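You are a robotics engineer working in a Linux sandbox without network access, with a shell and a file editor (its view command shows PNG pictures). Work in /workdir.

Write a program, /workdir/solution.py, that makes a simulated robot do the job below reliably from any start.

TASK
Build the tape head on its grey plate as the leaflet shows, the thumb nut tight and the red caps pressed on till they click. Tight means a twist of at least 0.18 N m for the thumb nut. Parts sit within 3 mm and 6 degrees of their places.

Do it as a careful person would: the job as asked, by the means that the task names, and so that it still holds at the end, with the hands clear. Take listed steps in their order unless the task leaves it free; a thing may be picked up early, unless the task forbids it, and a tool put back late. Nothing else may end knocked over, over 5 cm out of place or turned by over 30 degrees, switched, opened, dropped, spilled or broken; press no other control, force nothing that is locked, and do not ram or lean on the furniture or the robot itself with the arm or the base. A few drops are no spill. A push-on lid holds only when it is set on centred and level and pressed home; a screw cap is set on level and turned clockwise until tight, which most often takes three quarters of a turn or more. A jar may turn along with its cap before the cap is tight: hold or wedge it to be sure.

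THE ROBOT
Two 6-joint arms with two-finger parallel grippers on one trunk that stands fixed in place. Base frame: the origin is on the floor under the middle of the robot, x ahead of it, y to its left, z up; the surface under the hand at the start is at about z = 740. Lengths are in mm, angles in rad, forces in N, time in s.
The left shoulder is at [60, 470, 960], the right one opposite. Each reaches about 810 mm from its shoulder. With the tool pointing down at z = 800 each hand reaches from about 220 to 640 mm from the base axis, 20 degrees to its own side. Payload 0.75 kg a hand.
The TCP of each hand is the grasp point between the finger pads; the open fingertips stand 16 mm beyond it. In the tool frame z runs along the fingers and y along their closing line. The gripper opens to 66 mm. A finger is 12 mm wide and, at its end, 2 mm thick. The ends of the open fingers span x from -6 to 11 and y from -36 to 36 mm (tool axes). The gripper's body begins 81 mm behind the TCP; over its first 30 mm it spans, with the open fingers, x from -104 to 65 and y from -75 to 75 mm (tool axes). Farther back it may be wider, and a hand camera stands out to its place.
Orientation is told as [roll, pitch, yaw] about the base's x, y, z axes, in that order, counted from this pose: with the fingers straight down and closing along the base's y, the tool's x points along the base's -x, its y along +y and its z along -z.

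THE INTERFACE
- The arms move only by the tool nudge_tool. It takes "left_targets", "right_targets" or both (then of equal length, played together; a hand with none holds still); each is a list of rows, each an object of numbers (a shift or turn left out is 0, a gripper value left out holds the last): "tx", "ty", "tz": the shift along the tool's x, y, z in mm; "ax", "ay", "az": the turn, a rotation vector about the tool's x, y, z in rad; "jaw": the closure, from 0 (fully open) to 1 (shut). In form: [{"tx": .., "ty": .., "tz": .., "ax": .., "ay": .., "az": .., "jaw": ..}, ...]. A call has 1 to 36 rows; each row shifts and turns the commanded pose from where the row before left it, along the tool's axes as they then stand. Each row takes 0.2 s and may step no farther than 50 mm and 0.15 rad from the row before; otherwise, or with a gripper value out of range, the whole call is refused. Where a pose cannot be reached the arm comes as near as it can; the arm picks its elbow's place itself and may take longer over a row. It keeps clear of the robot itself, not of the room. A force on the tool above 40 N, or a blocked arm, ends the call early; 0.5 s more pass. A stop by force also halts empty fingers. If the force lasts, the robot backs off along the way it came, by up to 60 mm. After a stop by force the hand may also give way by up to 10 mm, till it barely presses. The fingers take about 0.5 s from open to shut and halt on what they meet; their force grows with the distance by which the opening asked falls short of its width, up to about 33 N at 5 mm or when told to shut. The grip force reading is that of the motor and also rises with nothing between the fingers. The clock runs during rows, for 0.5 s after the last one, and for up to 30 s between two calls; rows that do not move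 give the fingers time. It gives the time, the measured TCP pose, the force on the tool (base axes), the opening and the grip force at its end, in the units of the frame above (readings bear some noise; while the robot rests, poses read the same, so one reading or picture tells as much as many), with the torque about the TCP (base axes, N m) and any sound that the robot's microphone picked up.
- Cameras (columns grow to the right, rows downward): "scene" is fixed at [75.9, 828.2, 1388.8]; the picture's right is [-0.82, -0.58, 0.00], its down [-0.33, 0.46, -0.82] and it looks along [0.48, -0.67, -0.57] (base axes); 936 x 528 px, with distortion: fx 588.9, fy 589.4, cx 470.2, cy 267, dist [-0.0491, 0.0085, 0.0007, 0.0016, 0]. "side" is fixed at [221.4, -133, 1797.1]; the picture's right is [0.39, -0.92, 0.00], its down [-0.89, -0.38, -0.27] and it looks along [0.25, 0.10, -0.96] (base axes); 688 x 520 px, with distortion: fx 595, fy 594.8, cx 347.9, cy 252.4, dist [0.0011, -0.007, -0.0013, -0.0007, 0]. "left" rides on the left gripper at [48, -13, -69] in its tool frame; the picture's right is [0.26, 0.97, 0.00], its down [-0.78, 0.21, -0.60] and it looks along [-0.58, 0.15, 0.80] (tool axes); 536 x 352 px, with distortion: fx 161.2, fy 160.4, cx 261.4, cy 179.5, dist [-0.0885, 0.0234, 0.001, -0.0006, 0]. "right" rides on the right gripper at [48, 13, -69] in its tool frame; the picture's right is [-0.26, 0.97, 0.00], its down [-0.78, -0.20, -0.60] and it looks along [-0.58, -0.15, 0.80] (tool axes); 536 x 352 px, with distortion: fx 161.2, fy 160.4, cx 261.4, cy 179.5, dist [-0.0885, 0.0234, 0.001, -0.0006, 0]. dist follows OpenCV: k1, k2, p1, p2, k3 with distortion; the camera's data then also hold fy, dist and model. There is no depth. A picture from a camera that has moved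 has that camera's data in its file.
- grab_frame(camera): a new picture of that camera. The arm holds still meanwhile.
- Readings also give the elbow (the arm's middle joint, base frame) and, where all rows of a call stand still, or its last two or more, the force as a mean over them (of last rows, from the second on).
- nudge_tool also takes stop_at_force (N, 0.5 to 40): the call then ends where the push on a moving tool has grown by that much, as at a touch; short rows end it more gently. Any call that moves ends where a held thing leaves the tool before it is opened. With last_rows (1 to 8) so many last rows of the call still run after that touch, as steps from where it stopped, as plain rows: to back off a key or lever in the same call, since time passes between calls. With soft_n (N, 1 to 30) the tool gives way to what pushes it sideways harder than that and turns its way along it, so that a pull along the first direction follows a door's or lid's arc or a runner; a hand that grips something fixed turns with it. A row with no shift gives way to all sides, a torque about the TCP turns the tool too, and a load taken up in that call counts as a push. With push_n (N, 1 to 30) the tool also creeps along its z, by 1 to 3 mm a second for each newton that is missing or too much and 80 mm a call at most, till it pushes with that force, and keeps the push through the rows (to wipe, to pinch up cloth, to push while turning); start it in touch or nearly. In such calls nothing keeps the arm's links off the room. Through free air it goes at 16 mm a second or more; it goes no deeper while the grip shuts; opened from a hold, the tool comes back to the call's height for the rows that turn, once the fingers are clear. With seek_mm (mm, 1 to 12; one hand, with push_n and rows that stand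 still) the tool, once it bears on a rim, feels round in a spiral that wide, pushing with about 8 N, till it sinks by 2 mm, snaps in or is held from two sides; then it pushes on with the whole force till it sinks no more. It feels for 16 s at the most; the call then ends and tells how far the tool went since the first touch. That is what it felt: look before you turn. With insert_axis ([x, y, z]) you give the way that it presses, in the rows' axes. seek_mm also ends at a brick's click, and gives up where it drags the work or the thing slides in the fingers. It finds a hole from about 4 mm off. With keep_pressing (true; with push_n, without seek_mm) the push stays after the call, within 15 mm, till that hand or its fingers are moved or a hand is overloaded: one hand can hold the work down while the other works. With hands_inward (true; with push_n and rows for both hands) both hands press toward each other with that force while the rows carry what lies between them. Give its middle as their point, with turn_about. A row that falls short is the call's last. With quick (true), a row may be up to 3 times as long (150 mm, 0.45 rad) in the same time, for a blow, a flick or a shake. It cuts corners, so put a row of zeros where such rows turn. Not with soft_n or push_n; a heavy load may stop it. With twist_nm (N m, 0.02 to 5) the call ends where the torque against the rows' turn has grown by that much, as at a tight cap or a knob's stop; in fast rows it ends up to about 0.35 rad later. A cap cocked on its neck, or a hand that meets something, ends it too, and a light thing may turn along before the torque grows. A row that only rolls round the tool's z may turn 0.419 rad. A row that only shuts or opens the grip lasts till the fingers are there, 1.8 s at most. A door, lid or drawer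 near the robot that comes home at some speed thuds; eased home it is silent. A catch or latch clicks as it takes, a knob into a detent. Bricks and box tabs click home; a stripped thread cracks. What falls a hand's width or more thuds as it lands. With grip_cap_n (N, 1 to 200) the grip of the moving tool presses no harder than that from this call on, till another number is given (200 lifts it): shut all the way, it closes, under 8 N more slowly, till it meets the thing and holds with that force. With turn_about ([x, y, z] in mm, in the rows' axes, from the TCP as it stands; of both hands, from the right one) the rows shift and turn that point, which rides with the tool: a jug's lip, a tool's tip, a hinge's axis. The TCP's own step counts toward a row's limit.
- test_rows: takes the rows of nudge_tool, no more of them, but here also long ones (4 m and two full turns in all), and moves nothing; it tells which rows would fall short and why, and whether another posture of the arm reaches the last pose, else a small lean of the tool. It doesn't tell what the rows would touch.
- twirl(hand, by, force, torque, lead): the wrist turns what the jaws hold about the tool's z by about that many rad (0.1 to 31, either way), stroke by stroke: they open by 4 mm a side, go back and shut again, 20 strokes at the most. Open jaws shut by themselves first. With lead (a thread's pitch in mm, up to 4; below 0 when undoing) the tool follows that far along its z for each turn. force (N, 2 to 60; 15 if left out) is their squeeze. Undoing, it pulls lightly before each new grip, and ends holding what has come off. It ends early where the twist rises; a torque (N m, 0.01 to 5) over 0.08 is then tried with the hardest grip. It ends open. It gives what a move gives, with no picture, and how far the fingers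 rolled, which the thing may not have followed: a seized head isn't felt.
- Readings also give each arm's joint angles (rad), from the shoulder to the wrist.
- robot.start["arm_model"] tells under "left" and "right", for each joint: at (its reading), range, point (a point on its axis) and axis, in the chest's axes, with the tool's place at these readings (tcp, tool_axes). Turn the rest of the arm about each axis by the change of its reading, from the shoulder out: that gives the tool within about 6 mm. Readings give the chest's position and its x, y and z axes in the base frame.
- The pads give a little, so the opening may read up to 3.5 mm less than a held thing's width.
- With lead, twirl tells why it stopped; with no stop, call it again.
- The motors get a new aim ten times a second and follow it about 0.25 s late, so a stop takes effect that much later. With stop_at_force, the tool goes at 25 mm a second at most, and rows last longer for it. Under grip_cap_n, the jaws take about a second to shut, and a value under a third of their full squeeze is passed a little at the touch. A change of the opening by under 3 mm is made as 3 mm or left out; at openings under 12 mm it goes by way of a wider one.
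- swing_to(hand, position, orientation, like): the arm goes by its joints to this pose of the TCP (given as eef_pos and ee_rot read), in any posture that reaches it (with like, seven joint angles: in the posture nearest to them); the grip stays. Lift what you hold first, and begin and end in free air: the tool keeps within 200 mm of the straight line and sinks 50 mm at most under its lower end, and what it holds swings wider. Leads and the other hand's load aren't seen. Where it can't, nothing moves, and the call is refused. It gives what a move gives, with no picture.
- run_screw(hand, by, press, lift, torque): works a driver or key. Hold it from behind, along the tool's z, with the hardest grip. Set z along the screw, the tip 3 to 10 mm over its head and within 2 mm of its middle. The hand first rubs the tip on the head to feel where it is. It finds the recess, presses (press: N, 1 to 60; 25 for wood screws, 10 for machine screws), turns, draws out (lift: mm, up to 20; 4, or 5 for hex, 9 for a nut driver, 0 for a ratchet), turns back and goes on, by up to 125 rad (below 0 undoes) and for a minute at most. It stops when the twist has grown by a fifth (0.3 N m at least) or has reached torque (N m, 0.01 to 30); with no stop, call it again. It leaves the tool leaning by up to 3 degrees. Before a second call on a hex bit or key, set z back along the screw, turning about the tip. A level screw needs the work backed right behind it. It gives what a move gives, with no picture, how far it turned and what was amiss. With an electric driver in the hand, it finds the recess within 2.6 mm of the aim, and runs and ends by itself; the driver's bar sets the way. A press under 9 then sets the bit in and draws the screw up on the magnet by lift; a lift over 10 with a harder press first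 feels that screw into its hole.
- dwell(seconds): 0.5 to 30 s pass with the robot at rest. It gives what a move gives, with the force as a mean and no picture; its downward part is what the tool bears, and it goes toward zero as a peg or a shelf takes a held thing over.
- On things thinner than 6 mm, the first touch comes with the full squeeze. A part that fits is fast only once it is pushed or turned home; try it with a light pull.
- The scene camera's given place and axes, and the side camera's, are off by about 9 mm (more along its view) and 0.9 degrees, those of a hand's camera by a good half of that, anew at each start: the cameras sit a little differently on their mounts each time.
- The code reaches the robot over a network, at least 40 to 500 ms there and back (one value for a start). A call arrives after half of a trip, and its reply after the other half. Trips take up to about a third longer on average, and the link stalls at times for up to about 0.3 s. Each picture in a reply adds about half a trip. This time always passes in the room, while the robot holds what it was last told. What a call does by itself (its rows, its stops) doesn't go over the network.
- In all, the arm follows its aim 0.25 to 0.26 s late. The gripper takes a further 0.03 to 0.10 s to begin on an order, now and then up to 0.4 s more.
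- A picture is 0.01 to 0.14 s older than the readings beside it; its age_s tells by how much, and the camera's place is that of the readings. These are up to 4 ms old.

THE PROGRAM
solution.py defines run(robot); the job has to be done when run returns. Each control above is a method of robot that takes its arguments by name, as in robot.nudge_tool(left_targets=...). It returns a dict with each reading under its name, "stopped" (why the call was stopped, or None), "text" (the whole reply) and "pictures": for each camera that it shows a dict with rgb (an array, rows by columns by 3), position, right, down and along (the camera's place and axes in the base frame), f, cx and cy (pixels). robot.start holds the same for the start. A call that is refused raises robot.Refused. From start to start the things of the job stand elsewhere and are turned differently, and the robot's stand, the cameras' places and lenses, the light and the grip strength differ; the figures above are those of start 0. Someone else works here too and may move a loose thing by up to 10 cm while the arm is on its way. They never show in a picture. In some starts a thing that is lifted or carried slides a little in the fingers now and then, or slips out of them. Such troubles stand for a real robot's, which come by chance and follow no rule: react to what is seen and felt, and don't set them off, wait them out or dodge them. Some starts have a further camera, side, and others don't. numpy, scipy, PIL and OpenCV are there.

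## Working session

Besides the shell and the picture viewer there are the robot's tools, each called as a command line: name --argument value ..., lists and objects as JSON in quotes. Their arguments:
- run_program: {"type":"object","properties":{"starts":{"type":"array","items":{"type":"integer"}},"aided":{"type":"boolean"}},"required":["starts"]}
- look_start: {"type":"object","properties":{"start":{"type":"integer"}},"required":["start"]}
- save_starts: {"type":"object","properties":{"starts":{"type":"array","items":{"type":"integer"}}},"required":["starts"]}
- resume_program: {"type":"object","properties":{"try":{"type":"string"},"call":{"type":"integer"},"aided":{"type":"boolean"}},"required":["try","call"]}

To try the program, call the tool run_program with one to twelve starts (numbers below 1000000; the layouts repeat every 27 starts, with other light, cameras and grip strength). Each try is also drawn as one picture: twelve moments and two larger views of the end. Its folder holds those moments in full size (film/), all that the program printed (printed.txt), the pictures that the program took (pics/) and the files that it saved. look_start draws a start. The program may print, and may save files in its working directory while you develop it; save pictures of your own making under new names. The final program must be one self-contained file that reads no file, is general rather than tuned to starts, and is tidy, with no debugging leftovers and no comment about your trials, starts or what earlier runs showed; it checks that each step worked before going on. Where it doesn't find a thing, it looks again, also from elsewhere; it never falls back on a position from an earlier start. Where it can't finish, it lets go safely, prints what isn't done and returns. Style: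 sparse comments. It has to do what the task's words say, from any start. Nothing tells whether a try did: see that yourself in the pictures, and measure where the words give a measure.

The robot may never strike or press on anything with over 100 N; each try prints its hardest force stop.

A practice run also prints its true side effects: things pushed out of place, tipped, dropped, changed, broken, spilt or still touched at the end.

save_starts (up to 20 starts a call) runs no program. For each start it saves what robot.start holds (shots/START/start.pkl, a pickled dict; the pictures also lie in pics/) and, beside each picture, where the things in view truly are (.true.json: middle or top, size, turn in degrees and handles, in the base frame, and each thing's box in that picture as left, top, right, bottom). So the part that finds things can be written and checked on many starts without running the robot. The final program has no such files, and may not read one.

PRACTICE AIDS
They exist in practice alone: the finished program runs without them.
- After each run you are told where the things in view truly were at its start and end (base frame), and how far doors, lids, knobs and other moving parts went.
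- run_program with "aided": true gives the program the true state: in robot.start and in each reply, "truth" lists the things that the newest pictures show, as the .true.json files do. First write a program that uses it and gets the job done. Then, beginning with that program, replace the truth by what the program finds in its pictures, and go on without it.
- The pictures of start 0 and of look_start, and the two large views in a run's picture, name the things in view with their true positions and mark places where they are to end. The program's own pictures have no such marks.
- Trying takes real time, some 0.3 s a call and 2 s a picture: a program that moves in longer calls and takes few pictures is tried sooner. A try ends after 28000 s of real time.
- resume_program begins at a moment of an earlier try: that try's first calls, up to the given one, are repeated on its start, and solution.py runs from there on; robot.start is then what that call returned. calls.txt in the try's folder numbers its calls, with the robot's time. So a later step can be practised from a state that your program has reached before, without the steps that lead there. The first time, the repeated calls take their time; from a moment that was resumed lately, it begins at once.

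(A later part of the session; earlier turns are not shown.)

```bash
cd /workdir && cat dev/build.sh && wc -l src/*
```

```text
#!/bin/sh
cd /workdir
if [ -n "$1" ]; then cat src/[a-y]_*.py dev/harness.py dev/$1.py > solution.py; else cat src/[a-z]_*.py | grep -v '#D$' > solution.py; fi
python3 -m py_compile solution.py
  166 src/a_geom.py
   91 src/b_things.py
  132 src/c_view.py
  111 src/d_world.py
  240 src/e_arm.py
   70 src/f_room.py
   58 src/g_plan.py
  143 src/h_find.py
  479 src/j_job.py
   12 src/z_run.py
 1502 total
```

```bash
cd /workdir && cat src/j_job.py src/z_run.py
```

```text
# ---------------------------------------------------------------- getting about and looking

class Retry(Exception):
    """A step went wrong in a way that a new attempt may mend."""


class Lost(Exception):
    """The job cannot go on."""


# From the plate's middle: the arm's side, the tool's place, its heading and its lean.
LOOKOUTS = ((1, (-90, 290, 170), 0, 0), (1, (50, 345, 130), 0, 0.35), (-1, (-80, -160, 200), 0.3, 0),
            (-1, (-90, -340, 150), 0.2, 0), (-1, (40, -345, 130), 0.2, 0.35), (1, (-110, 0, 150), -0.2, 0))


class Station:
    """The two arms and what they know of the bench."""

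    def __init__(self, robot):
        self.robot, self.world, self.sounds = robot, World(), []
        self.arms = [Arm(robot, self.world, name, self.sounds) for name in ('left', 'right')]
        self.mishaps = Retry, Stopped, robot.Refused
        self.active = self.plate = self.leaflet = self.front = self.area = self.grasp = self.finder = self.lost_at = None

    def loose(self, kind=None):
        return [body for body in self.world.bodies if body.kind in PARTS and not body.parent and kind in (None, body.kind)]

    def missing(self):
        return [kind for kind, count in PARTS.items() if sum(body.kind is kind for body in self.world.bodies) < count]

    def clicked(self):
        """A pop after the click means that the fit has come apart again."""
        heard = ' '.join(self.sounds)
        return max(heard.rfind('snap'), heard.rfind('click')) > heard.rfind('pop')

    def home(self, arm):
        return stance((270, 400 * arm.side, 230), 0, 0)

    def use(self, arm):
        """Only one arm is over the work at a time."""
        if self.active not in (None, arm):
            self.travel(self.active, self.home(self.active))
            if arm:
                arm.take(self.active.reply)
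        self.active = arm

    def travel(self, arm, goal):
        load = (arm.held.kind, inv(arm.pose) @ self.world.pose(arm.held)) if arm.held else None
        route = Room(self.world, arm, arm.opening, load).route(arm.q, arm.joints_for(arm.reachable(goal)))
        if route is None:
            raise Retry('there is no clear way')
        arm.follow(route)

    def forget(self, part):
        self.lost_at = self.world.pose(part)[:2, 3]
        print('FORGET', part.kind.name, self.lost_at)  #D
        self.world.remove(part)

    def look(self, arm, survey=False):
        """Brings the world up to date with a new picture, and returns how each body matches it."""
        world, view = self.world, arm.view()
        if arm.held:
            self.watch_load(arm, view)
        tracks = world.learn(view, arm, world.bodies)
        for part, track in tracks.items():
            part.belief = min(part.belief + track.verdict(), 2)
            if part in self.loose() and (part.belief < 0 or track.vacant > 0.7 and track.size > 10):
                self.forget(part)
        self.finder = Finder(world, arm, view)
        if survey:
            self.finder.align(self.leaflet)
        self.finder.parts(PARTS if survey else self.missing(), self.area)
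        return tracks

    def watch_load(self, arm, view):
        """A part has slid in the fingers if its edges fit much better when it is free to."""
        world, part, slack = self.world, arm.held, self.grasp.slack(4, 0.1, 4, 3, 100)
        cover = world.cover.copy()
        cover[part.slots, part.slots] += slack ** 2
        fits = [world.fit(view, arm, [part], option)[2].get(part) for option in (None, cover)]
        print('   load', [track and (int(track.good.sum()), round(track.match, 2)) for track in fits])  #D
        if all(fits) and fits[1].good.sum() > 1.25 * fits[0].good.sum() + 4:
            print('SLID')  #D
            world.loosen(part.slots, slack)

    def find_plate(self):
        """Finds the bench's front edge, the plate, and the leaflet that stands against the wall."""
        world, (left, right) = self.world, self.arms
        for arm in self.arms:
            world.learn(View(self.robot.start['pictures'][arm.name]), arm, [arm.jaws])
        right.swing(right.joints_for(self.home(right)))
        left.swing(left.joints_for(stance((280, 130, 220), 0, 0)))
        self.active = left
        for ahead, y in itertools.product((110, 70), (130, 0, 260)):
            self.front = self.front or Finder(world, left, left.view()).front_edge()
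            self.travel(left, stance((self.front + ahead if self.front else 280, y, 220), 0, 0))
            finder = Finder(world, left, left.view())
            world.learn(finder.view, left, world.bodies)
            self.plate = self.plate or self.front and finder.plate(self.front)
            self.leaflet = self.plate and finder.leaflet(self.plate)
            if self.leaflet:
                x, y = (world.pose(self.leaflet) @ shift(155))[:2, 3]
                world.add(WALL, shift(x, y), (12, 1, 0.5, 0.05, 0.05, 15))
                self.front = finder.front_edge() or self.front
                y = world.pose(self.plate)[Y, 3]
                self.area = grid((self.front, x), (y - 490, y + 490), 3).reshape(-1, 3)
                return finder.parts(PARTS, self.area)
        raise Lost('the plate and its leaflet were not found')

    def search(self, wanted, least=0):
        """Goes round the lookouts, and then round them a little aside, till nothing is wanted."""
        middle, lookouts = self.world.pose(self.plate)[:3, 3], LOOKOUTS
        if not least and self.lost_at is not None:
            lookouts = sorted(LOOKOUTS, key=lambda lookout: norm((middle + lookout[1])[:2] + (50, 0) - self.lost_at))
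        rounds = itertools.product(((0, 0, 0), (45, 60, -20), (-30, -70, -30)), lookouts)
        for count, (aside, (side, place, heading, lean)) in enumerate(rounds):
            if count >= least and not wanted():
                return
            arm = self.arms[side < 0]
            self.use(arm)
            if arm.opening < 60:
                arm.grip(66)
            try:
                self.travel(arm, stance(middle + place + np.multiply(aside, (1, side, 1)), heading, lean))
            except Retry:
                continue
            self.look(arm, survey=True)


# ---------------------------------------------------------------- the job

class Job(Station):
    def __init__(self, robot):
        super().__init__(robot)
        self.sites, self.tried = leaflet_steps(), []

    def place_of(self, site, height=None):
        pose = self.world.pose(self.plate) @ shift(*site.at, site.seat if height is None else height)
        return pose @ turn(Z, np.pi / 2) if site.kind is WIPER else pose

    def tool_for(self, arm, place, heading):
        """The tool's pose that stands the held part upright at place."""
        return shift(*place[:3, 3]) @ turn(Z, heading) @ inv(self.world.pose(arm.held)) @ arm.pose

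    def look(self, arm, survey=False):
        """A part that went missing may also have come to rest on the pin that it was meant for."""
        tracks, site = super().look(arm, survey), next((site for site in self.sites if not site.done), None)
        if site and not site.part and site.kind in self.missing():
            part = self.finder.on_pin(site.kind, self.place_of(site), np.arange(0, site.entry - site.seat + 2, 2))
            print('ONPIN', part and self.world.pose(part)[:3, 3])  #D
            if part and self.world.pose(part)[Z, 3] < max(site.seat + 2.5, site.stop + 2.5 if site.kind in (NUT, CAP) else 0):
                self.world.put(part, self.world.pose(part), (0.3, 0.3, 1, 3, 3, 0.05), self.plate)
                site.part = part
        return tracks

    # ---- planning

    def rate(self, options, place, rises, ignore):
        rooms = {}
        for grasp in options:
            key = grasp.arm, grasp.opening
            rooms[key] = rooms.get(key) or Room(self.world, *key, ignore=ignore)
            cost, heading = grasp.best_heading(rooms[key], place, rises)
            if heading is not None:
                yield grasp, (cost + 0.3 * self.tried.count((grasp.arm, grasp.lean)), heading)

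    def free_spots(self, part, arms, count):
        """Places on the bench with room for a part, as near to the arms as may be."""
        plate, radius = self.world.pose(self.plate)[:2, 3], part.kind.radius
        cloud = Room(self.world, self.arms[0], 66, ignore=[part]).cloud
        cloud, edge = cloud[cloud[:, Z] < 60, :2], self.front + min(radius + 14, 32)
        spots = grid((edge, plate[X] + 60), (-240, 400), 10).reshape(-1, 3)[:, :2]
        room = np.array([norm(cloud - spot).min() for spot in spots]) - radius
        reach = np.max([norm(spots - arm.shoulder[:2, 3]) - 30 * (arm.side < 0) for arm in arms], 0)
        cost = np.maximum(reach, 520) + 2 * np.maximum(0, 35 - room) + 2 * np.maximum(0, self.front + radius + 35 - spots[:, X])
        chosen = []
        for k in np.argsort(cost + 0.2 * norm(spots - self.world.pose(part)[:2, 3])):
            if room[k] > 6 and reach[k] < 760 and len(chosen) < count and all(norm(spots[k] - other) > 30 for other in chosen):
                chosen.append(spots[k])
        turns = np.arange(4 if part.kind is WIPER else 1) * np.pi / 4
        return [shift(*spot) @ turn(Z, facing) for spot in chosen for facing in turns]

    def plan(self, part, site):
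        """Cost, grasp and heading to pick a part up, and where to bring it: to its site or to a spot on the way."""
        kind, here = part.kind, self.world.pose(part)
        lift = site.entry - site.seat
        options = grasps(self.arms, kind)
        picks = dict(self.rate(options, here, (0, 45), [part]))
        fitting = [grasp for grasp in options if grasp.may_fit]
        ends = dict(self.rate(fitting, self.place_of(site), (10 * (kind is ROLL), lift / 2 + 5, lift + 20),
                              [part] + [s.part for s in self.sites if kind is ROLL]))
        plans = [(picks[grasp][0] + ends[grasp][0], grasp, picks[grasp][1], None, ends[grasp][1])
                 for grasp in picks if grasp in ends]
        if min([plan[0] for plan in plans], default=np.inf) > 3:
            for place in self.free_spots(part, {grasp.arm for grasp in (*picks, *ends)} or self.arms, 8):
                there = dict(self.rate({*picks, *ends}, place, (0, 45), [part]))
                onward = min([there[grasp][0] + ends[grasp][0] for grasp in ends if grasp in there], default=np.inf)
                plans += [(picks[grasp][0] + there[grasp][0] + onward + 1.5, grasp, picks[grasp][1], place, there[grasp][1])
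                          for grasp in picks if grasp in there and np.isfinite(onward)]
        return min(plans, key=lambda plan: plan[0], default=(np.inf,))

    # ---- handling

    def pick(self, part, grasp, heading):
        arm, world = grasp.arm, self.world
        self.tried.append((arm, grasp.lean))
        self.use(arm)

        def goal(rise):
            place = world.pose(part)
            facing = heading
            if part.kind is WIPER:
                facing += wrap(np.arctan2(place[1, 0], place[0, 0]) - heading, np.pi / 2)
            return shift(z=rise) @ grasp.at(place, facing)

        def sight(doubt, least):
            world.loosen(part.slots, (doubt, doubt, 0, 0, 0, 20 * doubt * (part.kind is WIPER)))
            track = self.look(arm).get(part)
            if part in world.bodies and track and track.match < least:
                self.forget(part)
            if part not in world.bodies:
                raise Retry('it is not where it was')

        self.travel(arm, goal(45))
        arm.grip(grasp.opening)
        sight(3, 0.3)
        for rise in (20, 8):
            arm.slide(goal(rise))
        sight(0.3, 0.3)
        arm.slide(goal(3))
        arm.settle(goal(0), 0.7)
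        arm.grip(0)
        if not -5 < arm.opening - grasp.width < 2.5:
            arm.grip(grasp.opening)
            self.forget(part)
            raise Retry('the fingers did not close on it')
        hold = inv(arm.pose) @ shift(*world.pose(part)[:3, 3]) @ turn(Z, heading_of(arm.pose))
        hold[Y, 3] = inv(grasp.tool)[Y, 3]
        world.put(part, arm.pose @ hold @ turn(Z, -grasp.across * np.pi / 2), grasp.slack(1.5, 0.2, 0.5, 4, 15), arm)
        arm.held, self.grasp = part, grasp
        arm.slide(shift(z=20) @ arm.pose, step=6)
        self.look(arm)

    def holds(self, arm):
        return arm.held is not None and arm.opening > self.grasp.width - 7

    def release(self, arm, pose, sigmas, parent, rise):
        part, arm.held = arm.held, None
        self.world.put(part, pose, sigmas, parent)
        arm.grip(self.grasp.opening)
        arm.slide(shift(z=rise) @ arm.pose, step=8)
        return self.look(arm).get(part)

    def set_down(self, arm, place, heading):
        world, part = self.world, arm.held
        heading -= self.grasp.across * np.pi / 2
        self.travel(arm, shift(z=20) @ self.tool_for(arm, place, heading))
        self.look(arm)
        for rise in (8, 3, 0, -1):
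            arm.slide(shift(z=rise) @ self.tool_for(arm, place, heading), learn=rise > 0)
        self.release(arm, shift(*world.pose(part)[:2, 3]) @ turn(Z, heading),
                     (2, 2, 0.02, 0.05, 0.05, 30 if part.kind is WIPER else 0.05), None, 45)

    def insert(self, arm, site, heading):
        world, kind, part = self.world, site.kind, arm.held
        heading -= self.grasp.across * np.pi / 2

        def over(height, turned=0.0):
            facing = heading - turned
            if kind is WIPER:
                facing += wrap(heading_of(self.place_of(site)) - heading, np.pi)
            return self.tool_for(arm, self.place_of(site, height), facing)

        self.travel(arm, over(site.entry + 20))
        self.look(arm)
        for _ in range(4):
            for rise in (12, 7, 4):
                arm.slide(over(site.entry + rise), step=3)
            self.look(arm)
            arm.settle(over(site.entry + 2))
            print('aligned', world.pose(part)[:3, 3] - self.place_of(site, site.entry + 2)[:3, 3])  #D
            foot = self.lower(arm, site, over)
            world.loosen(self.plate.slots, (0.4, 0.4, 0, 0, 0, 3))
            if foot < site.caught:
                break
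            print('BLOCKED')  #D
        else:
            raise Retry('it does not go on')
        if kind is CAP:
            self.press(arm)
        elif kind is NUT:
            arm.follow([arm.joints_for(arm.reachable(over(foot, turned))) for turned in np.arange(9) / 8], push=4, learn=False)
        elif foot > site.stop + 4:
            print('EARLY', foot)  #D
            arm.follow([arm.q], learn=False)
        site.part = part
        track = self.release(arm, self.place_of(site, foot if kind is NUT else None), (0.2, 0.2, 1.5, 3, 3, 0.05),
                             self.plate, site.entry + 20 - foot)
        print('seated', world.state[part.slots], track and '%.0f %.2f' % (track.size, track.match))  #D
        if track and track.size > 10 and track.match < 0.3 or world.pose(part)[Z, 3] > site.seat + 3 + 7 * (kind is NUT):
            site.part = None
            self.forget(part)
            raise Retry('it is not seen in its place')

    def lower(self, arm, site, over):
        """Feeds the held part down its pin, circling a little where it catches. Tells how low its foot got."""
        def foot():
            return self.world.pose(arm.held)[Z, 3]

        def lags(height):
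            return foot() > max(height, site.stop) + (2.8 if foot() > site.caught else 4.5)

        heights = site.entry - np.array([1, 4, 8, 13, 19, 25, 32, 39, 46, 53, 60, 67, 74])
        for height in [*heights[heights > site.stop + 2], site.stop, site.stop - 1.5]:
            arm.slide(over(height), step=3, learn=False)
            print(height, np.r_[self.world.pose(arm.held)[:3, 3] - self.place_of(site, height)[:3, 3]], arm.force)  #D
            if lags(height):
                level = foot() - 1.5
                arm.follow([arm.joints_for(shift(*1.5 * point) @ over(level)) for point in [*circle(8), np.zeros(3)]], learn=False)
                level = max(height, min(level - 4.5, foot() - 3))
                arm.slide(over(level), step=3, learn=False)
                print('WIGGLE')  #D
                print(height, np.r_[self.world.pose(arm.held)[:3, 3] - self.place_of(site, height)[:3, 3]], arm.force)  #D
                if lags(level):
                    break
        return foot()

    def press(self, arm):
        """Pushes down harder and harder till a click is heard, and ends with a light push."""
        for push in (6, 11, 16, 21, 26):
            if self.clicked() or arm.force[Z] > 28:
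                break
            arm.follow([arm.joints_for(shift(z=-1) @ arm.pose)], push=push, learn=False)
            print('press', push, arm.pose[:3, 3], arm.force)  #D
        arm.follow([arm.q], push=7, learn=False)

    def reach_for(self, site):
        """Brings the handiest arm over a part that is on its pin, and returns that arm."""
        fitting = [grasp for grasp in grasps(self.arms, site.kind) if grasp.may_fit]
        options = dict(self.rate(fitting, self.world.pose(site.part), (5, 25), [site.part]))
        if not options:
            raise Retry('it is out of reach')
        grasp = min(options, key=lambda option: options[option][0])
        self.use(grasp.arm)
        self.travel(grasp.arm, shift(z=25) @ grasp.at(self.world.pose(site.part), options[grasp][1]))
        return grasp.arm

    def press_on(self, site):
        """Presses a cap that has not clicked yet with the tips of the shut fingers."""
        arm = self.reach_for(site)
        self.look(arm)
        arm.grip(0)
        for rise in (8, 4, 2, 0):
            top = carry(self.world.pose(site.part), np.array([0, 0, CAP.height + rise]))
            arm.slide(shift(*top - carry(arm.pose, FINGERTIP)) @ arm.pose, step=3, learn=rise > 2)
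        self.press(arm)
        arm.slide(shift(z=25) @ arm.pose, step=8)
        arm.grip(40)
        if not self.clicked():
            raise Retry('it does not click')

    def screw_down(self, site):
        """Runs the nut down in strokes till it resists, then makes sure of the twist."""
        arm, nut, idle = self.reach_for(site), site.part, [0.07]
        for _ in range(14):
            self.regrip(arm, nut, -2.3)
            try:
                arm.roll(4.6, 0.2, twist_nm=0.18)
                print('stroke', arm.twist(), arm.pose[:3, 3] - self.world.pose(nut)[:3, 3], arm.opening, arm.force)  #D
                if arm.twist() < 0.2:
                    idle.append(arm.twist())
                    continue
            except Stopped:
                self.world.loosen(self.plate.slots, (1, 1, 0, 0, 0, 8))
            self.regrip(arm, nut, min(arm.q[5], 0.8))
            twist = self.tighten(arm, np.clip(np.median(idle), 0.04, 0.1))
            site.fast = twist > NUT_TWIST + 0.03 and self.world.pose(nut)[Z, 3] < site.seat + 2
            if site.fast:
                break
        arm.grip(NUT.width + 16)
        arm.slide(shift(z=30) @ arm.pose, step=8)
        if not site.fast:
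            raise Retry('it does not get tight')

    def regrip(self, arm, nut, twist):
        arm.grip(NUT.width + 16)
        arm.roll(twist - arm.q[5])
        self.world.loosen(nut.slots, (0, 0, 1, 0, 0, 0))
        self.look(arm)
        goal = stance(self.world.pose(nut)[:3, 3] + (0, 0, 15), heading_of(arm.pose), 0)
        arm.slide(goal)
        arm.settle(goal, 0.6)
        print('regrip', arm.pose[:3, 3] - goal[:3, 3], self.world.pose(nut)[Z, 3], as_six(inv(goal) @ arm.pose)[3:], arm.q[2])  #D
        arm.grip(0)

    def tighten(self, arm, friction):
        """Turns in small steps, and returns the highest mean twist of three steps in a row."""
        twists, best, arm.adrift = [], 0, True
        for count in range(14):
            arm.roll(0.06)
            twists.append(arm.twist() - friction)
            best = max(best, sum(twists[-3:]) / 3)
            print('check %.2f %.2f' % (twists[-1], best), arm.opening)  #D
            if arm.opening < NUT.width - 4 or count > 2 and best > NUT_TWIST + 0.09 or count > 5 and best < 0.07:
                break
        return best

    def fetch(self, site):
        """Brings a part to its site, or a stage nearer to it."""
        self.search(lambda: not site.part and not self.loose(site.kind))
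        if site.part:
            return
        if not self.loose(site.kind):
            raise Lost(f'no {site.kind.name} is to be seen')
        plans = [(self.plan(part, site), part) for part in self.loose(site.kind)]
        plans = [pair for pair in plans if np.isfinite(pair[0][0])]
        if not plans:
            raise Retry('there is none within reach')
        (cost, grasp, heading, spot, last_heading), part = min(plans, key=lambda pair: pair[0][0] - 4 * min(pair[1].belief, 1))
        print('PLAN', site.kind.name, '%.1f' % cost, grasp.arm.name, grasp.lean, grasp.across, heading, None if spot is None else spot[:2, 3], last_heading)  #D
        self.pick(part, grasp, heading)
        if spot is None:
            self.insert(grasp.arm, site, last_heading)
        else:
            self.set_down(grasp.arm, spot, last_heading)

    def recover(self):
        """Frees the hand after a mishap. What it still holds is set down on the bench."""
        arm = self.active
        if arm.held and not self.holds(arm):
            self.forget(arm.held)
            arm.held = None
        if arm.shut and not arm.held:
            arm.grip(max(30, arm.opening + 16))
        self.world.loosen(self.plate.slots, (2, 2, 0, 0, 0, 12))
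        if arm.pose[Z, 3] < 130:
            arm.slide(shift(z=min(80, 150 - arm.pose[Z, 3])) @ arm.pose, step=8)
        self.look(arm)
        if arm.held:
            spots = [(*rating, place) for place in self.free_spots(arm.held, [arm], 12)
                     for _, rating in self.rate([self.grasp], place, (0, 45), ())]
            if not spots:
                raise Retry('there is no room to set it down')
            _, heading, place = min(spots, key=lambda spot: spot[0])
            self.set_down(arm, place, heading)

    def fill(self, site):
        trouble, self.tried = None, []
        self.sounds.clear()
        for _ in range(12):
            try:
                if trouble:
                    self.recover()
                trouble = None
                if not site.done:
                    step = self.fetch if not site.part else self.screw_down if site.kind is NUT else self.press_on
                    step(site)
            except self.mishaps as error:
                print('TROUBLE', repr(error))  #D
                trouble = error
            if site.kind is CAP:
                site.fast = self.clicked()
            if site.done and not trouble:
                return
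        raise Lost(f'{site.kind.name}: {trouble}')

    def leave(self):
        """Lets go, takes the hands clear and tells what is not done."""
        for _ in range(3):
            try:
                if self.leaflet:
                    self.recover()
                self.use(None)
                break
            except self.mishaps as trouble:
                print('Could not clear the hand:', trouble)
        undone = [site.kind.name for site in self.sites if not site.done]
        print('Not done: ' + ', '.join(undone) if undone else 'The tape head is built.')


def run(robot):
    job = Job(robot)
    try:
        job.find_plate()
        job.search(job.missing, least=len(LOOKOUTS))
        for site in job.sites:
            job.fill(site)
    except (Lost, *job.mishaps) as trouble:
        print('Stopped:', trouble)
    job.leave()
```

```bash
cd /workdir && cat src/a_geom.py src/b_things.py src/c_view.py
```

```text
"""Builds the tape head with two soft arms, guided by their hand cameras.

Lengths are in mm, and heights count from the bench top. Poses are 4 x 4 matrices; small
changes of a pose are six numbers, a shift in mm and a rotation vector in mrad.
"""
import functools
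import itertools

import cv2
import numpy as np
from scipy.spatial import ConvexHull
from scipy.spatial.transform import Rotation

BENCH = 740.0
X, Y, Z = range(3)


# ---------------------------------------------------------------- geometry

def shift(x=0.0, y=0.0, z=0.0):
    pose = np.eye(4)
    pose[:3, 3] = x, y, z
    return pose


def turn(axis, angle):
    pose, i, j = np.eye(4), (axis + 1) % 3, (axis + 2) % 3
    pose[i, i] = pose[j, j] = np.cos(angle)
    pose[j, i] = np.sin(angle)
    pose[i, j] = -pose[j, i]
    return pose


def change(six):
    pose = shift(*six[:3])
    pose[:3, :3] = cv2.Rodrigues(np.asarray(six[3:], float) / 1000)[0]
    return pose


def as_six(pose):
    return np.r_[pose[:3, 3], Rotation.from_matrix(pose[:3, :3]).as_rotvec() * 1000]


def inv(pose):
    back = np.eye(4)
    back[:3, :3] = pose[:3, :3].T
    back[:3, 3] = -pose[:3, 3] @ pose[:3, :3]
    return back


def carry(pose, points):
    return points @ pose[:3, :3].T + pose[:3, 3]


def norm(vectors):
    return np.sqrt(np.sum(np.square(vectors), -1))


def wrap(angle, period=2 * np.pi):
    return (angle + period / 2) % period - period / 2


def circle(count):
    angle = np.arange(count) * 2 * np.pi / count
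    return np.stack([np.cos(angle), np.sin(angle), 0 * angle], 1)


def line(a, b, step=2.5):
    a, b = np.asarray(a, float), np.asarray(b, float)
    count = max(2, int(norm(b - a) / step))
    return a + (np.arange(count)[:, None] + 0.5) / count * (b - a)


def slopes(pose_at, state, slots, frame):
    """How a pose changes, in the axes of frame, with the given slots of the state."""
    before, after = inv(frame), inv(pose_at(state)) @ frame
    out = np.zeros((6, len(state)))
    for slot in slots:
        moved = state.copy()
        moved[slot] += 1e-4
        d = (before @ pose_at(moved) @ after - np.eye(4)) * 1e4
        out[:, slot] = d[0, 3], d[1, 3], d[2, 3], d[2, 1] * 1e3, d[0, 2] * 1e3, d[1, 0] * 1e3
    return out


class Tube:
    """An upright cylinder. Its crisp edges: b(ottom), t(op), s(ides), h(ole)."""

    def __init__(self, low, high, radius, bore=0.0, edges='btsh', at=(0.0, 0.0)):
        self.low, self.high, self.radius, self.bore = low, high, radius, bore
        self.edges, self.at = edges, np.array([*at, 0.0])
        around = circle(int(8 + radius * 0.7))
        levels = np.linspace(low, high, 2 + int((high - low) / 9))
        self.skin = np.vstack([self.at + around * radius + (0, 0, z) for z in levels])

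    def outline(self, eye):
        """Yields edge points with their tangents and outward directions."""
        for edge, radius, z, out, up in (('b', self.radius, self.low, 1, -1),
                                         ('t', self.radius, self.high, 1, 1),
                                         ('h', self.bore, self.high, -1, 1)):
            if edge in self.edges and radius:
                around = circle(int(np.clip(radius * 3, 20, 90)))
                yield (self.at + around * radius + (0, 0, z), np.cross((0, 0, 1), around),
                       around * out + (0, 0, up))
        away = (eye - self.at)[:2]
        if 's' in self.edges and norm(away) > self.radius:
            for side in (1, -1):
                angle = np.arctan2(away[1], away[0]) + side * np.arccos(self.radius / norm(away))
                out = np.array([np.cos(angle), np.sin(angle), 0])
                foot = self.at + out * self.radius
                yield line(foot + (0, 0, self.low), foot + (0, 0, self.high), 2), (0, 0, 1), out

    def hides(self, points, eye, grow):
        ray = eye - points + 1e-9
        a = (self.low - grow - points[:, Z]) / ray[:, Z]
        b = (self.high + grow - points[:, Z]) / ray[:, Z]
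        enter, leave = np.maximum(np.minimum(a, b), 0), np.minimum(np.maximum(a, b), 1)
        start, ray = (points - self.at)[:, :2], ray[:, :2]
        nearest = np.clip(-np.sum(start * ray, 1) / np.sum(ray * ray, 1), enter, leave)
        least, first, last = (norm(start + t[:, None] * ray) for t in (nearest, enter, leave))
        return (leave > enter) & (least < self.radius + grow) & (np.maximum(first, last) > self.bore - grow)

    def gap(self, points):
        reach = norm((points - self.at)[:, :2])
        inward = self.bore - reach if self.bore else -np.inf
        return np.maximum(np.maximum(reach - self.radius, inward),
                          np.maximum(self.low - points[:, Z], points[:, Z] - self.high))


class Hull:
    """A convex solid, with crisp edges given as (from, to, outward direction)."""

    def __init__(self, corners, edges=()):
        self.skin, self.edges = np.array(corners, float), edges
        self.planes = np.unique(ConvexHull(self.skin).equations.round(4), axis=0)

    def outline(self, eye):
        for a, b, out in self.edges:
            along = np.subtract(b, a)
            yield line(a, b, 1.5 + norm(along) / 100), along / norm(along), out

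    def hides(self, points, eye, grow):
        height = points @ self.planes[:, :3].T + self.planes[:, 3] - grow
        rate = (eye - points) @ self.planes[:, :3].T + 1e-9
        enter = np.where(rate < 0, -height / rate, 0).max(1)
        leave = np.where(rate > 0, -height / rate, 1).min(1)
        return np.minimum(leave, 1) > np.maximum(enter, 0)

    def gap(self, points):
        return (points @ self.planes[:, :3].T + self.planes[:, 3]).max(1)


def box(xs, ys, zs, edges='', pose=np.eye(4), step=None):
    spans, crisp = np.array([xs, ys, zs], float), []
    for axis, ends in itertools.product(range(3), itertools.product((0, 1), repeat=2)):
        if ('s' if axis == Z else 'bt'[ends[1]]) in edges:
            others, pair, out = [k for k in range(3) if k != axis], np.zeros((2, 3)), np.zeros(3)
            pair[:, axis], pair[:, others] = spans[axis], spans[others, ends]
            out[others] = 2 * np.array(ends) - 1
            crisp.append((*carry(pose, pair), pose[:3, :3] @ out))
    solid = Hull(carry(pose, np.array(list(itertools.product(*spans)))), crisp)
    if step:
        grid = [np.linspace(a, b, 2 + int((b - a) / step)) for a, b in spans]
        solid.skin = carry(pose, np.array(list(itertools.product(*grid))))
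    return solid


# ---------------------------------------------------------------- the things of the job

class Kind:
    """A shape with its colour and, for a part, where the finger pads take it."""

    def __init__(self, name, tint, solids, width=0.0, grip_height=0.0, depth=6.0, aside=0.0, play=10.0):
        self.name, self.tint, self.solids = name, tint, solids
        self.width, self.grip_height, self.depth, self.aside, self.play = width, grip_height, depth, aside, play
        self.skin = np.vstack([solid.skin for solid in solids])
        self.height, self.radius = self.skin[:, Z].max(), norm(self.skin[:, :2]).max()
        first = solids[0]
        self.mark = first.skin.mean(0) * (1, 1, 0.3) if isinstance(first, Hull) else np.array([0, 0.78 * first.radius, first.high])


SPINDLE, POCKET = (0.0, 60.0), (-40.0, -104.0)
NEAR_POST, MIDDLE_POST, END_POST = (-36.0, -52.0), (42.0, -28.0), (36.0, -98.0)
MAT, PLATE_TOP, SPINDLE_TOP, POST_TOP, POCKET_TOP = 1.2, 13.7, 98.5, 70.0, 25.3

PLATE = Kind('plate', 'grey', [
    box((-68, 68), (-125, 125), (0, PLATE_TOP), 'bts', step=12),
    Tube(PLATE_TOP, 81, 6, 0, 'bs', SPINDLE), Tube(81, SPINDLE_TOP, 4, 0, 's', SPINDLE),
    box((-16.5, 16.5), (-10.5, 10.5), (PLATE_TOP, POCKET_TOP), 't', shift(*POCKET), step=8),
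    *[tube for post in (NEAR_POST, MIDDLE_POST, END_POST) for tube in (
        Tube(PLATE_TOP, 22, 7, 0, 'bts', post), Tube(22, 61, 5, 0, 'ts', post),
        Tube(61, POST_TOP, 4, 0, 'ts', post))]])
LEAFLET = Kind('leaflet', 'pale', [
    box((0, 2), (-210, 210), (0, 300), 'bs', turn(Y, 0.349), step=14),
    box((2, 145), (-210, 210), (0, 3), 'b', step=20),
    Hull([(x, y, z) for x, z in ((3, 0), (145, 0), (55, 145)) for y in (-190, 190)])])
ROBOT_BASE = box((-200, 165), (-298, 298), (-100, 65))
WALL = Kind('wall', 'grey', [box((0, 40), (-900, 900), (0, 900), 'b')])
RING = Kind('brake ring', 'brown', [Tube(0, 10.2, 22, 6.15)], 43, 7, 4.5)
HUB = Kind('reel hub', 'dark', [Tube(0, 3.4, 60, 0, 'bt'), Tube(3.4, 29, 36.5, 34.2, 'tsh'),
                                Tube(3.4, 33.7, 11.8, 6.15, 'th')], 23.6, 26, 8, play=6)
ROLL = Kind('tape roll', 'brown', [Tube(0, 30.3, 54.9, 37.3)], 17.6, 25, 5, aside=46.1, play=7)
DISC = Kind('clamp disc', 'blue', [Tube(0, 3.4, 45.8, 0, 'bt'), Tube(3.4, 15.3, 14.5, 6.1, 'bth')], 29, 11, 5)
SLEEVE = Kind('spacer sleeve', 'pale', [Tube(0, 11.8, 11.1, 6.2, 'th')], 22, 7.5, 5)
NUT = Kind('thumb nut', 'brass', [Tube(0, 17, 15.2, 4.2, 'th')], 30, 12, 6)
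GUIDE = Kind('guide roller', 'pale', [Tube(0, 4, 14.2, 0, 'b'), Tube(4, 35, 11, 0, 's'),
                                      Tube(35, 38, 14.2, 5.25, 'th')], 28, 26, 6)
PINCH = Kind('pinch roller', 'dark', [Tube(1.2, 36.8, 15.8, 0, 'bts'), Tube(36.8, 37.8, 8, 5.25, 'th')], 32, 25, 8)
CAP = Kind('red cap', 'red', [Tube(0, 11.9, 9.1, 0, 'bts'), Tube(11.9, 13.8, 7.1, 0, 't')], 18, 8, 5)
WIPER = Kind('felt wiper', 'felt', [box((-7, 7), (-12.8, 12.8), (0, 45.6), 'bts', step=7)], 26, 34, 8)
NUT_TWIST = 0.18
PARTS = {RING: 1, HUB: 1, ROLL: 1, DISC: 1, SLEEVE: 1, NUT: 1, PINCH: 1, GUIDE: 2, CAP: 3, WIPER: 1}


class Site:
    """A part's place on the plate, with the heights of its foot: home, meeting its pin, and as low as it is carried."""

    def __init__(self, kind, at, seat, entry, stop=None):
        self.kind, self.at, self.seat, self.entry, self.stop = kind, at, seat, entry, stop or seat
        self.caught = entry - min(6, (entry - self.stop) / 2)
        self.part, self.fast = None, kind not in (NUT, CAP)

    @property
    def done(self):
        return self.part is not None and self.fast


def leaflet_steps():
    posts = NEAR_POST, MIDDLE_POST, END_POST
    return [Site(RING, SPINDLE, 14, SPINDLE_TOP), Site(HUB, SPINDLE, 24, SPINDLE_TOP), Site(ROLL, SPINDLE, 27.5, 53, 35),
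            Site(DISC, SPINDLE, 58, SPINDLE_TOP), Site(SLEEVE, SPINDLE, 74, SPINDLE_TOP),
            Site(NUT, SPINDLE, 86, SPINDLE_TOP, 92.5),
            *[Site(kind, post, 24, POST_TOP) for kind, post in zip((PINCH, GUIDE, GUIDE), posts)],
            *[Site(CAP, post, 63, POST_TOP, 64) for post in posts], Site(WIPER, POCKET, 14, POCKET_TOP)]


@functools.lru_cache(maxsize=64)
def fingers(opening):
    """Two wedges and their thumb loops, in the tool frame."""
    wedges, loops = [], []
    for side in (1, -1):
        def point(x, out, back):
            return x, side * (opening / 2 + out), 16 - back
        far = [point(-1.79 - 0.356 * back, 0.08 + 0.098 * back, back) for back in (2, 58)]
        near = [point(7.96 + 0.203 * back, 2.23 + 0.429 * back, back) for back in (2, 44)]
        tip = [point(x, 0, 0) for x in (1, 6.6)]
        wedges.append(Hull([point(x, out, back) for back in (0, 62) for x in (-1.8 - 0.356 * back, 8 + 0.203 * back)
                            for out in (0.08 + 0.098 * back, 2.23 + 0.46 * back)],
                           [(*far, (-1, -side, 0)), (*near, (1, side, 0)), (*tip, (0, -side, 1))]))
        loops.append(Hull([point(x, out, back) for out in (7, 36)
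                           for x, back in ((14, 46), (22, 51), (26, 62), (22, 90), (-24, 90), (-24, 62))]))
    return wedges, loops


FINGERTIP = np.array([5.0, 0, 16])
HAND = [box((-28, 24), (-72, 72), (-112, -74)), box((22, 65), (-26, 26), (-95, -58)), box((-40, 40), (-42, 42), (-240, -110)),
        Hull([(x, y, z) for x, z in ((-25, -100), (-104, -94), (-118, -122), (-80, -143), (-25, -130)) for y in (-23, 23)])]

# ---------------------------------------------------------------- pictures

class View:
    """One picture of a hand camera, with its colours sorted into tints."""

    def __init__(self, picture):
        self.lens = [picture[key] for key in ('f', 'fy', 'cx', 'cy')] + list(picture['dist'][:4])
        self.rgb = cv2.GaussianBlur(np.asarray(picture['rgb'], np.float32), (0, 0), 0.6)
        self.rows, self.columns = self.rgb.shape[:2]
        some = self.rgb[::3, ::3].reshape(-1, 3)
        most, least = some.max(1), some.min(1)
        neutral = some[(most > 70) & (most < 245) & (least > 0.7 * most)]
        cast = np.median(neutral / neutral.mean(1, keepdims=True), 0) if len(neutral) > 200 else 1
        hue, saturation, value = cv2.split(cv2.cvtColor(self.rgb / np.float32(cast), cv2.COLOR_RGB2HSV))
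        green = (hue > 130) & (hue < 195)
        bench = green & (saturation > 0.4) & (value > 40)
        value = value / (np.percentile(value[bench], 60) if bench.sum() > 500 else 125)
        colour, warm = (saturation - 0.3) * value, (hue + 30) % 360 - 30
        bench = green & (colour > 0.07)
        dull = ~bench & (colour < 0.1)
        yellow = (warm > 30) & (warm < 110) & (saturation > 0.1) & (value > 0.45)
        masks = {'bench': bench, 'grey': dull, 'dark': dull & (value < 0.85), 'pale': dull & (value > 0.55),
                 'red': (warm < 12) & (saturation > 0.3) & (value > 0.3),
                 'brown': (warm > 5) & (warm < 50) & (saturation > 0.2) & (value > 0.2),
                 'blue': (hue > 200) & (hue < 250) & (saturation > 0.4) & (value > 0.4),
                 'brass': yellow | (self.rgb[..., :2].min(2) > 240), 'felt': yellow | dull & (value < 0.5), 'finger': dull & (value < 0.6)}
        self.tints = {name: cv2.GaussianBlur(mask.astype(np.float32), (0, 0), 0.7) for name, mask in masks.items()}

    def pixels(self, points):
        fx, fy, cx, cy, k1, k2, p1, p2 = self.lens
        depth = np.maximum(points[..., Z], 1e-3)
        x, y = np.clip(points[..., X] / depth, -5, 5), np.clip(points[..., Y] / depth, -5, 5)
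        r2 = x * x + y * y
        k = 1 + k1 * r2 + k2 * r2 * r2
        return np.stack([fx * (x * k + 2 * p1 * x * y + p2 * (r2 + 2 * x * x)) + cx,
                         fy * (y * k + p1 * (r2 + 2 * y * y) + 2 * p2 * x * y) + cy], -1)

    def shows(self, pixels):
        u, v = pixels[..., 0], pixels[..., 1]
        return (u > 5) & (u < self.columns - 6) & (v > 5) & (v < self.rows - 6)

    @staticmethod
    def sample(image, pixels, method=cv2.INTER_LINEAR):
        return cv2.remap(image, pixels.astype(np.float32), None, method, borderMode=cv2.BORDER_REPLICATE)

    def across(self, image, pixels, normals, reach):
        """Profiles of the image across an edge, from inside to outside in half pixels."""
        steps = np.arange(-int(2 * reach), int(2 * reach) + 1) / 2
        middle = pixels[:, None] + steps[:, None] * normals[:, None]
        beside = (normals[:, ::-1] * (1, -1))[:, None]
        return steps, sum(self.sample(image, middle + k * beside, cv2.INTER_CUBIC) for k in (-1, 0, 1)) / 3


def peak(steps, strength, reach):
    """The place and height of the best peak within reach in each profile."""
    off, before, after = steps / reach[:, None], np.roll(strength, 1, 1), np.roll(strength, -1, 1)
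    heights = strength * ((strength >= before) & (strength >= after) & (np.abs(off) <= 1))
    best = np.arange(len(strength)), np.argmax(heights * np.exp(-0.5 * off ** 2), 1)
    between = 0.5 * (before - after)[best] / np.minimum((before - 2 * strength + after)[best], -1e-6)
    return steps[best[1]] + np.clip(between, -1, 1) / 2, heights[best]


class Track:
    """The edges of one body in one view, and how they pull on its pose before the camera."""

    def __init__(self, view, body, slope):
        self.view, self.body, self.slope = view, body, slope
        self.count, self.match, self.size, self.vacant, self.chosen_at = 0, 0.0, 0.0, 0.0, np.inf

    def select(self, pose, blinds, framed=True):
        """Picks the edge points in sight; blinds are (pose, solids, margin) of what may hide them."""
        solids, eye = self.body.kind.solids, inv(pose)[:3, 3]
        edges = [np.broadcast_arrays(*edge) for solid in solids for edge in solid.outline(eye)]
        points, tangents, outward = (np.vstack(part) for part in zip(*edges))
        if not self.body.parent:
            points[:, Z] = np.maximum(points[:, Z], MAT)
        seen = carry(pose, points)
        keep = np.nonzero(self.view.shows(self.view.pixels(seen)) & (seen[:, Z] > 20) | (not framed))[0]
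        for solid in solids:
            keep = keep[~solid.hides(points[keep], eye, -0.15)]
        for other, hiders, margin in blinds:
            back = inv(other)
            for solid in hiders:
                keep = keep[~solid.hides(carry(back, seen[keep]), back[:3, 3], margin)]
        self.points, self.tangents, self.outward = points[keep], tangents[keep], outward[keep]
        beyond = self.points + 0.8 * self.outward
        self.rim = ~np.any([solid.hides(2 * beyond - eye, eye, -0.15) for solid in solids], 0)
        self.count, self.chosen_at = len(keep), pose[:3, 3]

    def verdict(self):
        """How much this view speaks for the body being there, from -1 to 1."""
        return (2 * self.match - 1) * min(1, self.size / (12 + self.body.kind.radius))

    def project(self, pose):
        seen = carry(pose, self.points)
        pixels = self.view.pixels(seen)
        rates = np.stack([self.view.pixels(seen + step) - pixels for step in np.eye(3) * 0.01], 2) * 100
        along, out = (np.einsum('nij,nj->ni', rates, v @ pose[:3, :3].T) for v in (self.tangents, self.outward))
        normals = along[:, ::-1] * (1, -1) / (norm(along)[:, None] + 1e-9)
        normals *= np.where(np.sum(normals * out, 1) < 0, -1, 1)[:, None]
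        pull = np.einsum('nij,ni->nj', rates, normals)
        return pixels, normals, np.hstack([pull, np.cross(seen, pull) / 1000]), np.minimum(norm(along), 1.2)

    def measure(self, pose, doubt, widest, narrowing):
        """Normal equations for a change of pose. Far edges are sought by tint, near ones by contrast."""
        view, tint = self.view, self.body.kind.tint
        pixels, normals, rows, spacing = self.project(pose)
        spread = np.sqrt(np.maximum(np.sum(rows @ doubt * rows, 1), 0))
        reach = np.maximum(np.minimum(2.5 * spread + 1.5, widest) * narrowing, 1.5)
        steps, mask = view.across(view.tints[tint], pixels, normals, reach.max() + 2.5)
        miss, height = peak(steps, -np.gradient(mask, axis=1), reach)
        trust = (self.rim & (height > 0.07)) * 1.0
        near = np.nonzero(reach < 3)[0]
        if len(near):
            steps, colours = view.across(view.rgb, pixels[near], normals[near], 5)
            slope = 2 * np.gradient(colours, axis=1)
            on_bench, green = peak(steps, slope @ ((0, 1, -1) if tint == 'blue' else (-1, 1, 0)), reach[near])
            anywhere, contrast = peak(steps, norm(slope), reach[near])
            outside = view.sample(view.tints['bench'], (pixels[near] + (on_bench[:, None] + 2) * normals[near])[None])[0]
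            clear = self.rim[near] & (outside > 0.5) & (green > 8)
            miss[near] = np.where(clear, on_bench, anywhere)
            trust[near] = np.where(clear, 1, 0.6 * (contrast > 10))
        scale = np.maximum(0.35, reach / 4)
        weight = trust * spacing / 4 / (scale ** 2 + miss ** 2)
        self.pixels, self.good = pixels, (trust > 0) & (np.abs(miss) < 0.8)
        within = np.array([pixels - depth * normals for depth in (1.5, 3)])
        inside, empty = view.sample(view.tints[tint], within).max(0) > 0.4, view.sample(view.tints['bench'], within).min(0) > 0.5
        self.size = max(spacing[self.rim].sum(), 1e-6)
        self.match, self.vacant = (np.sum(flags * self.rim * spacing) / self.size for flags in (self.good & inside, empty))
        return rows.T @ (weight[:, None] * rows), rows.T @ (weight * miss)
```

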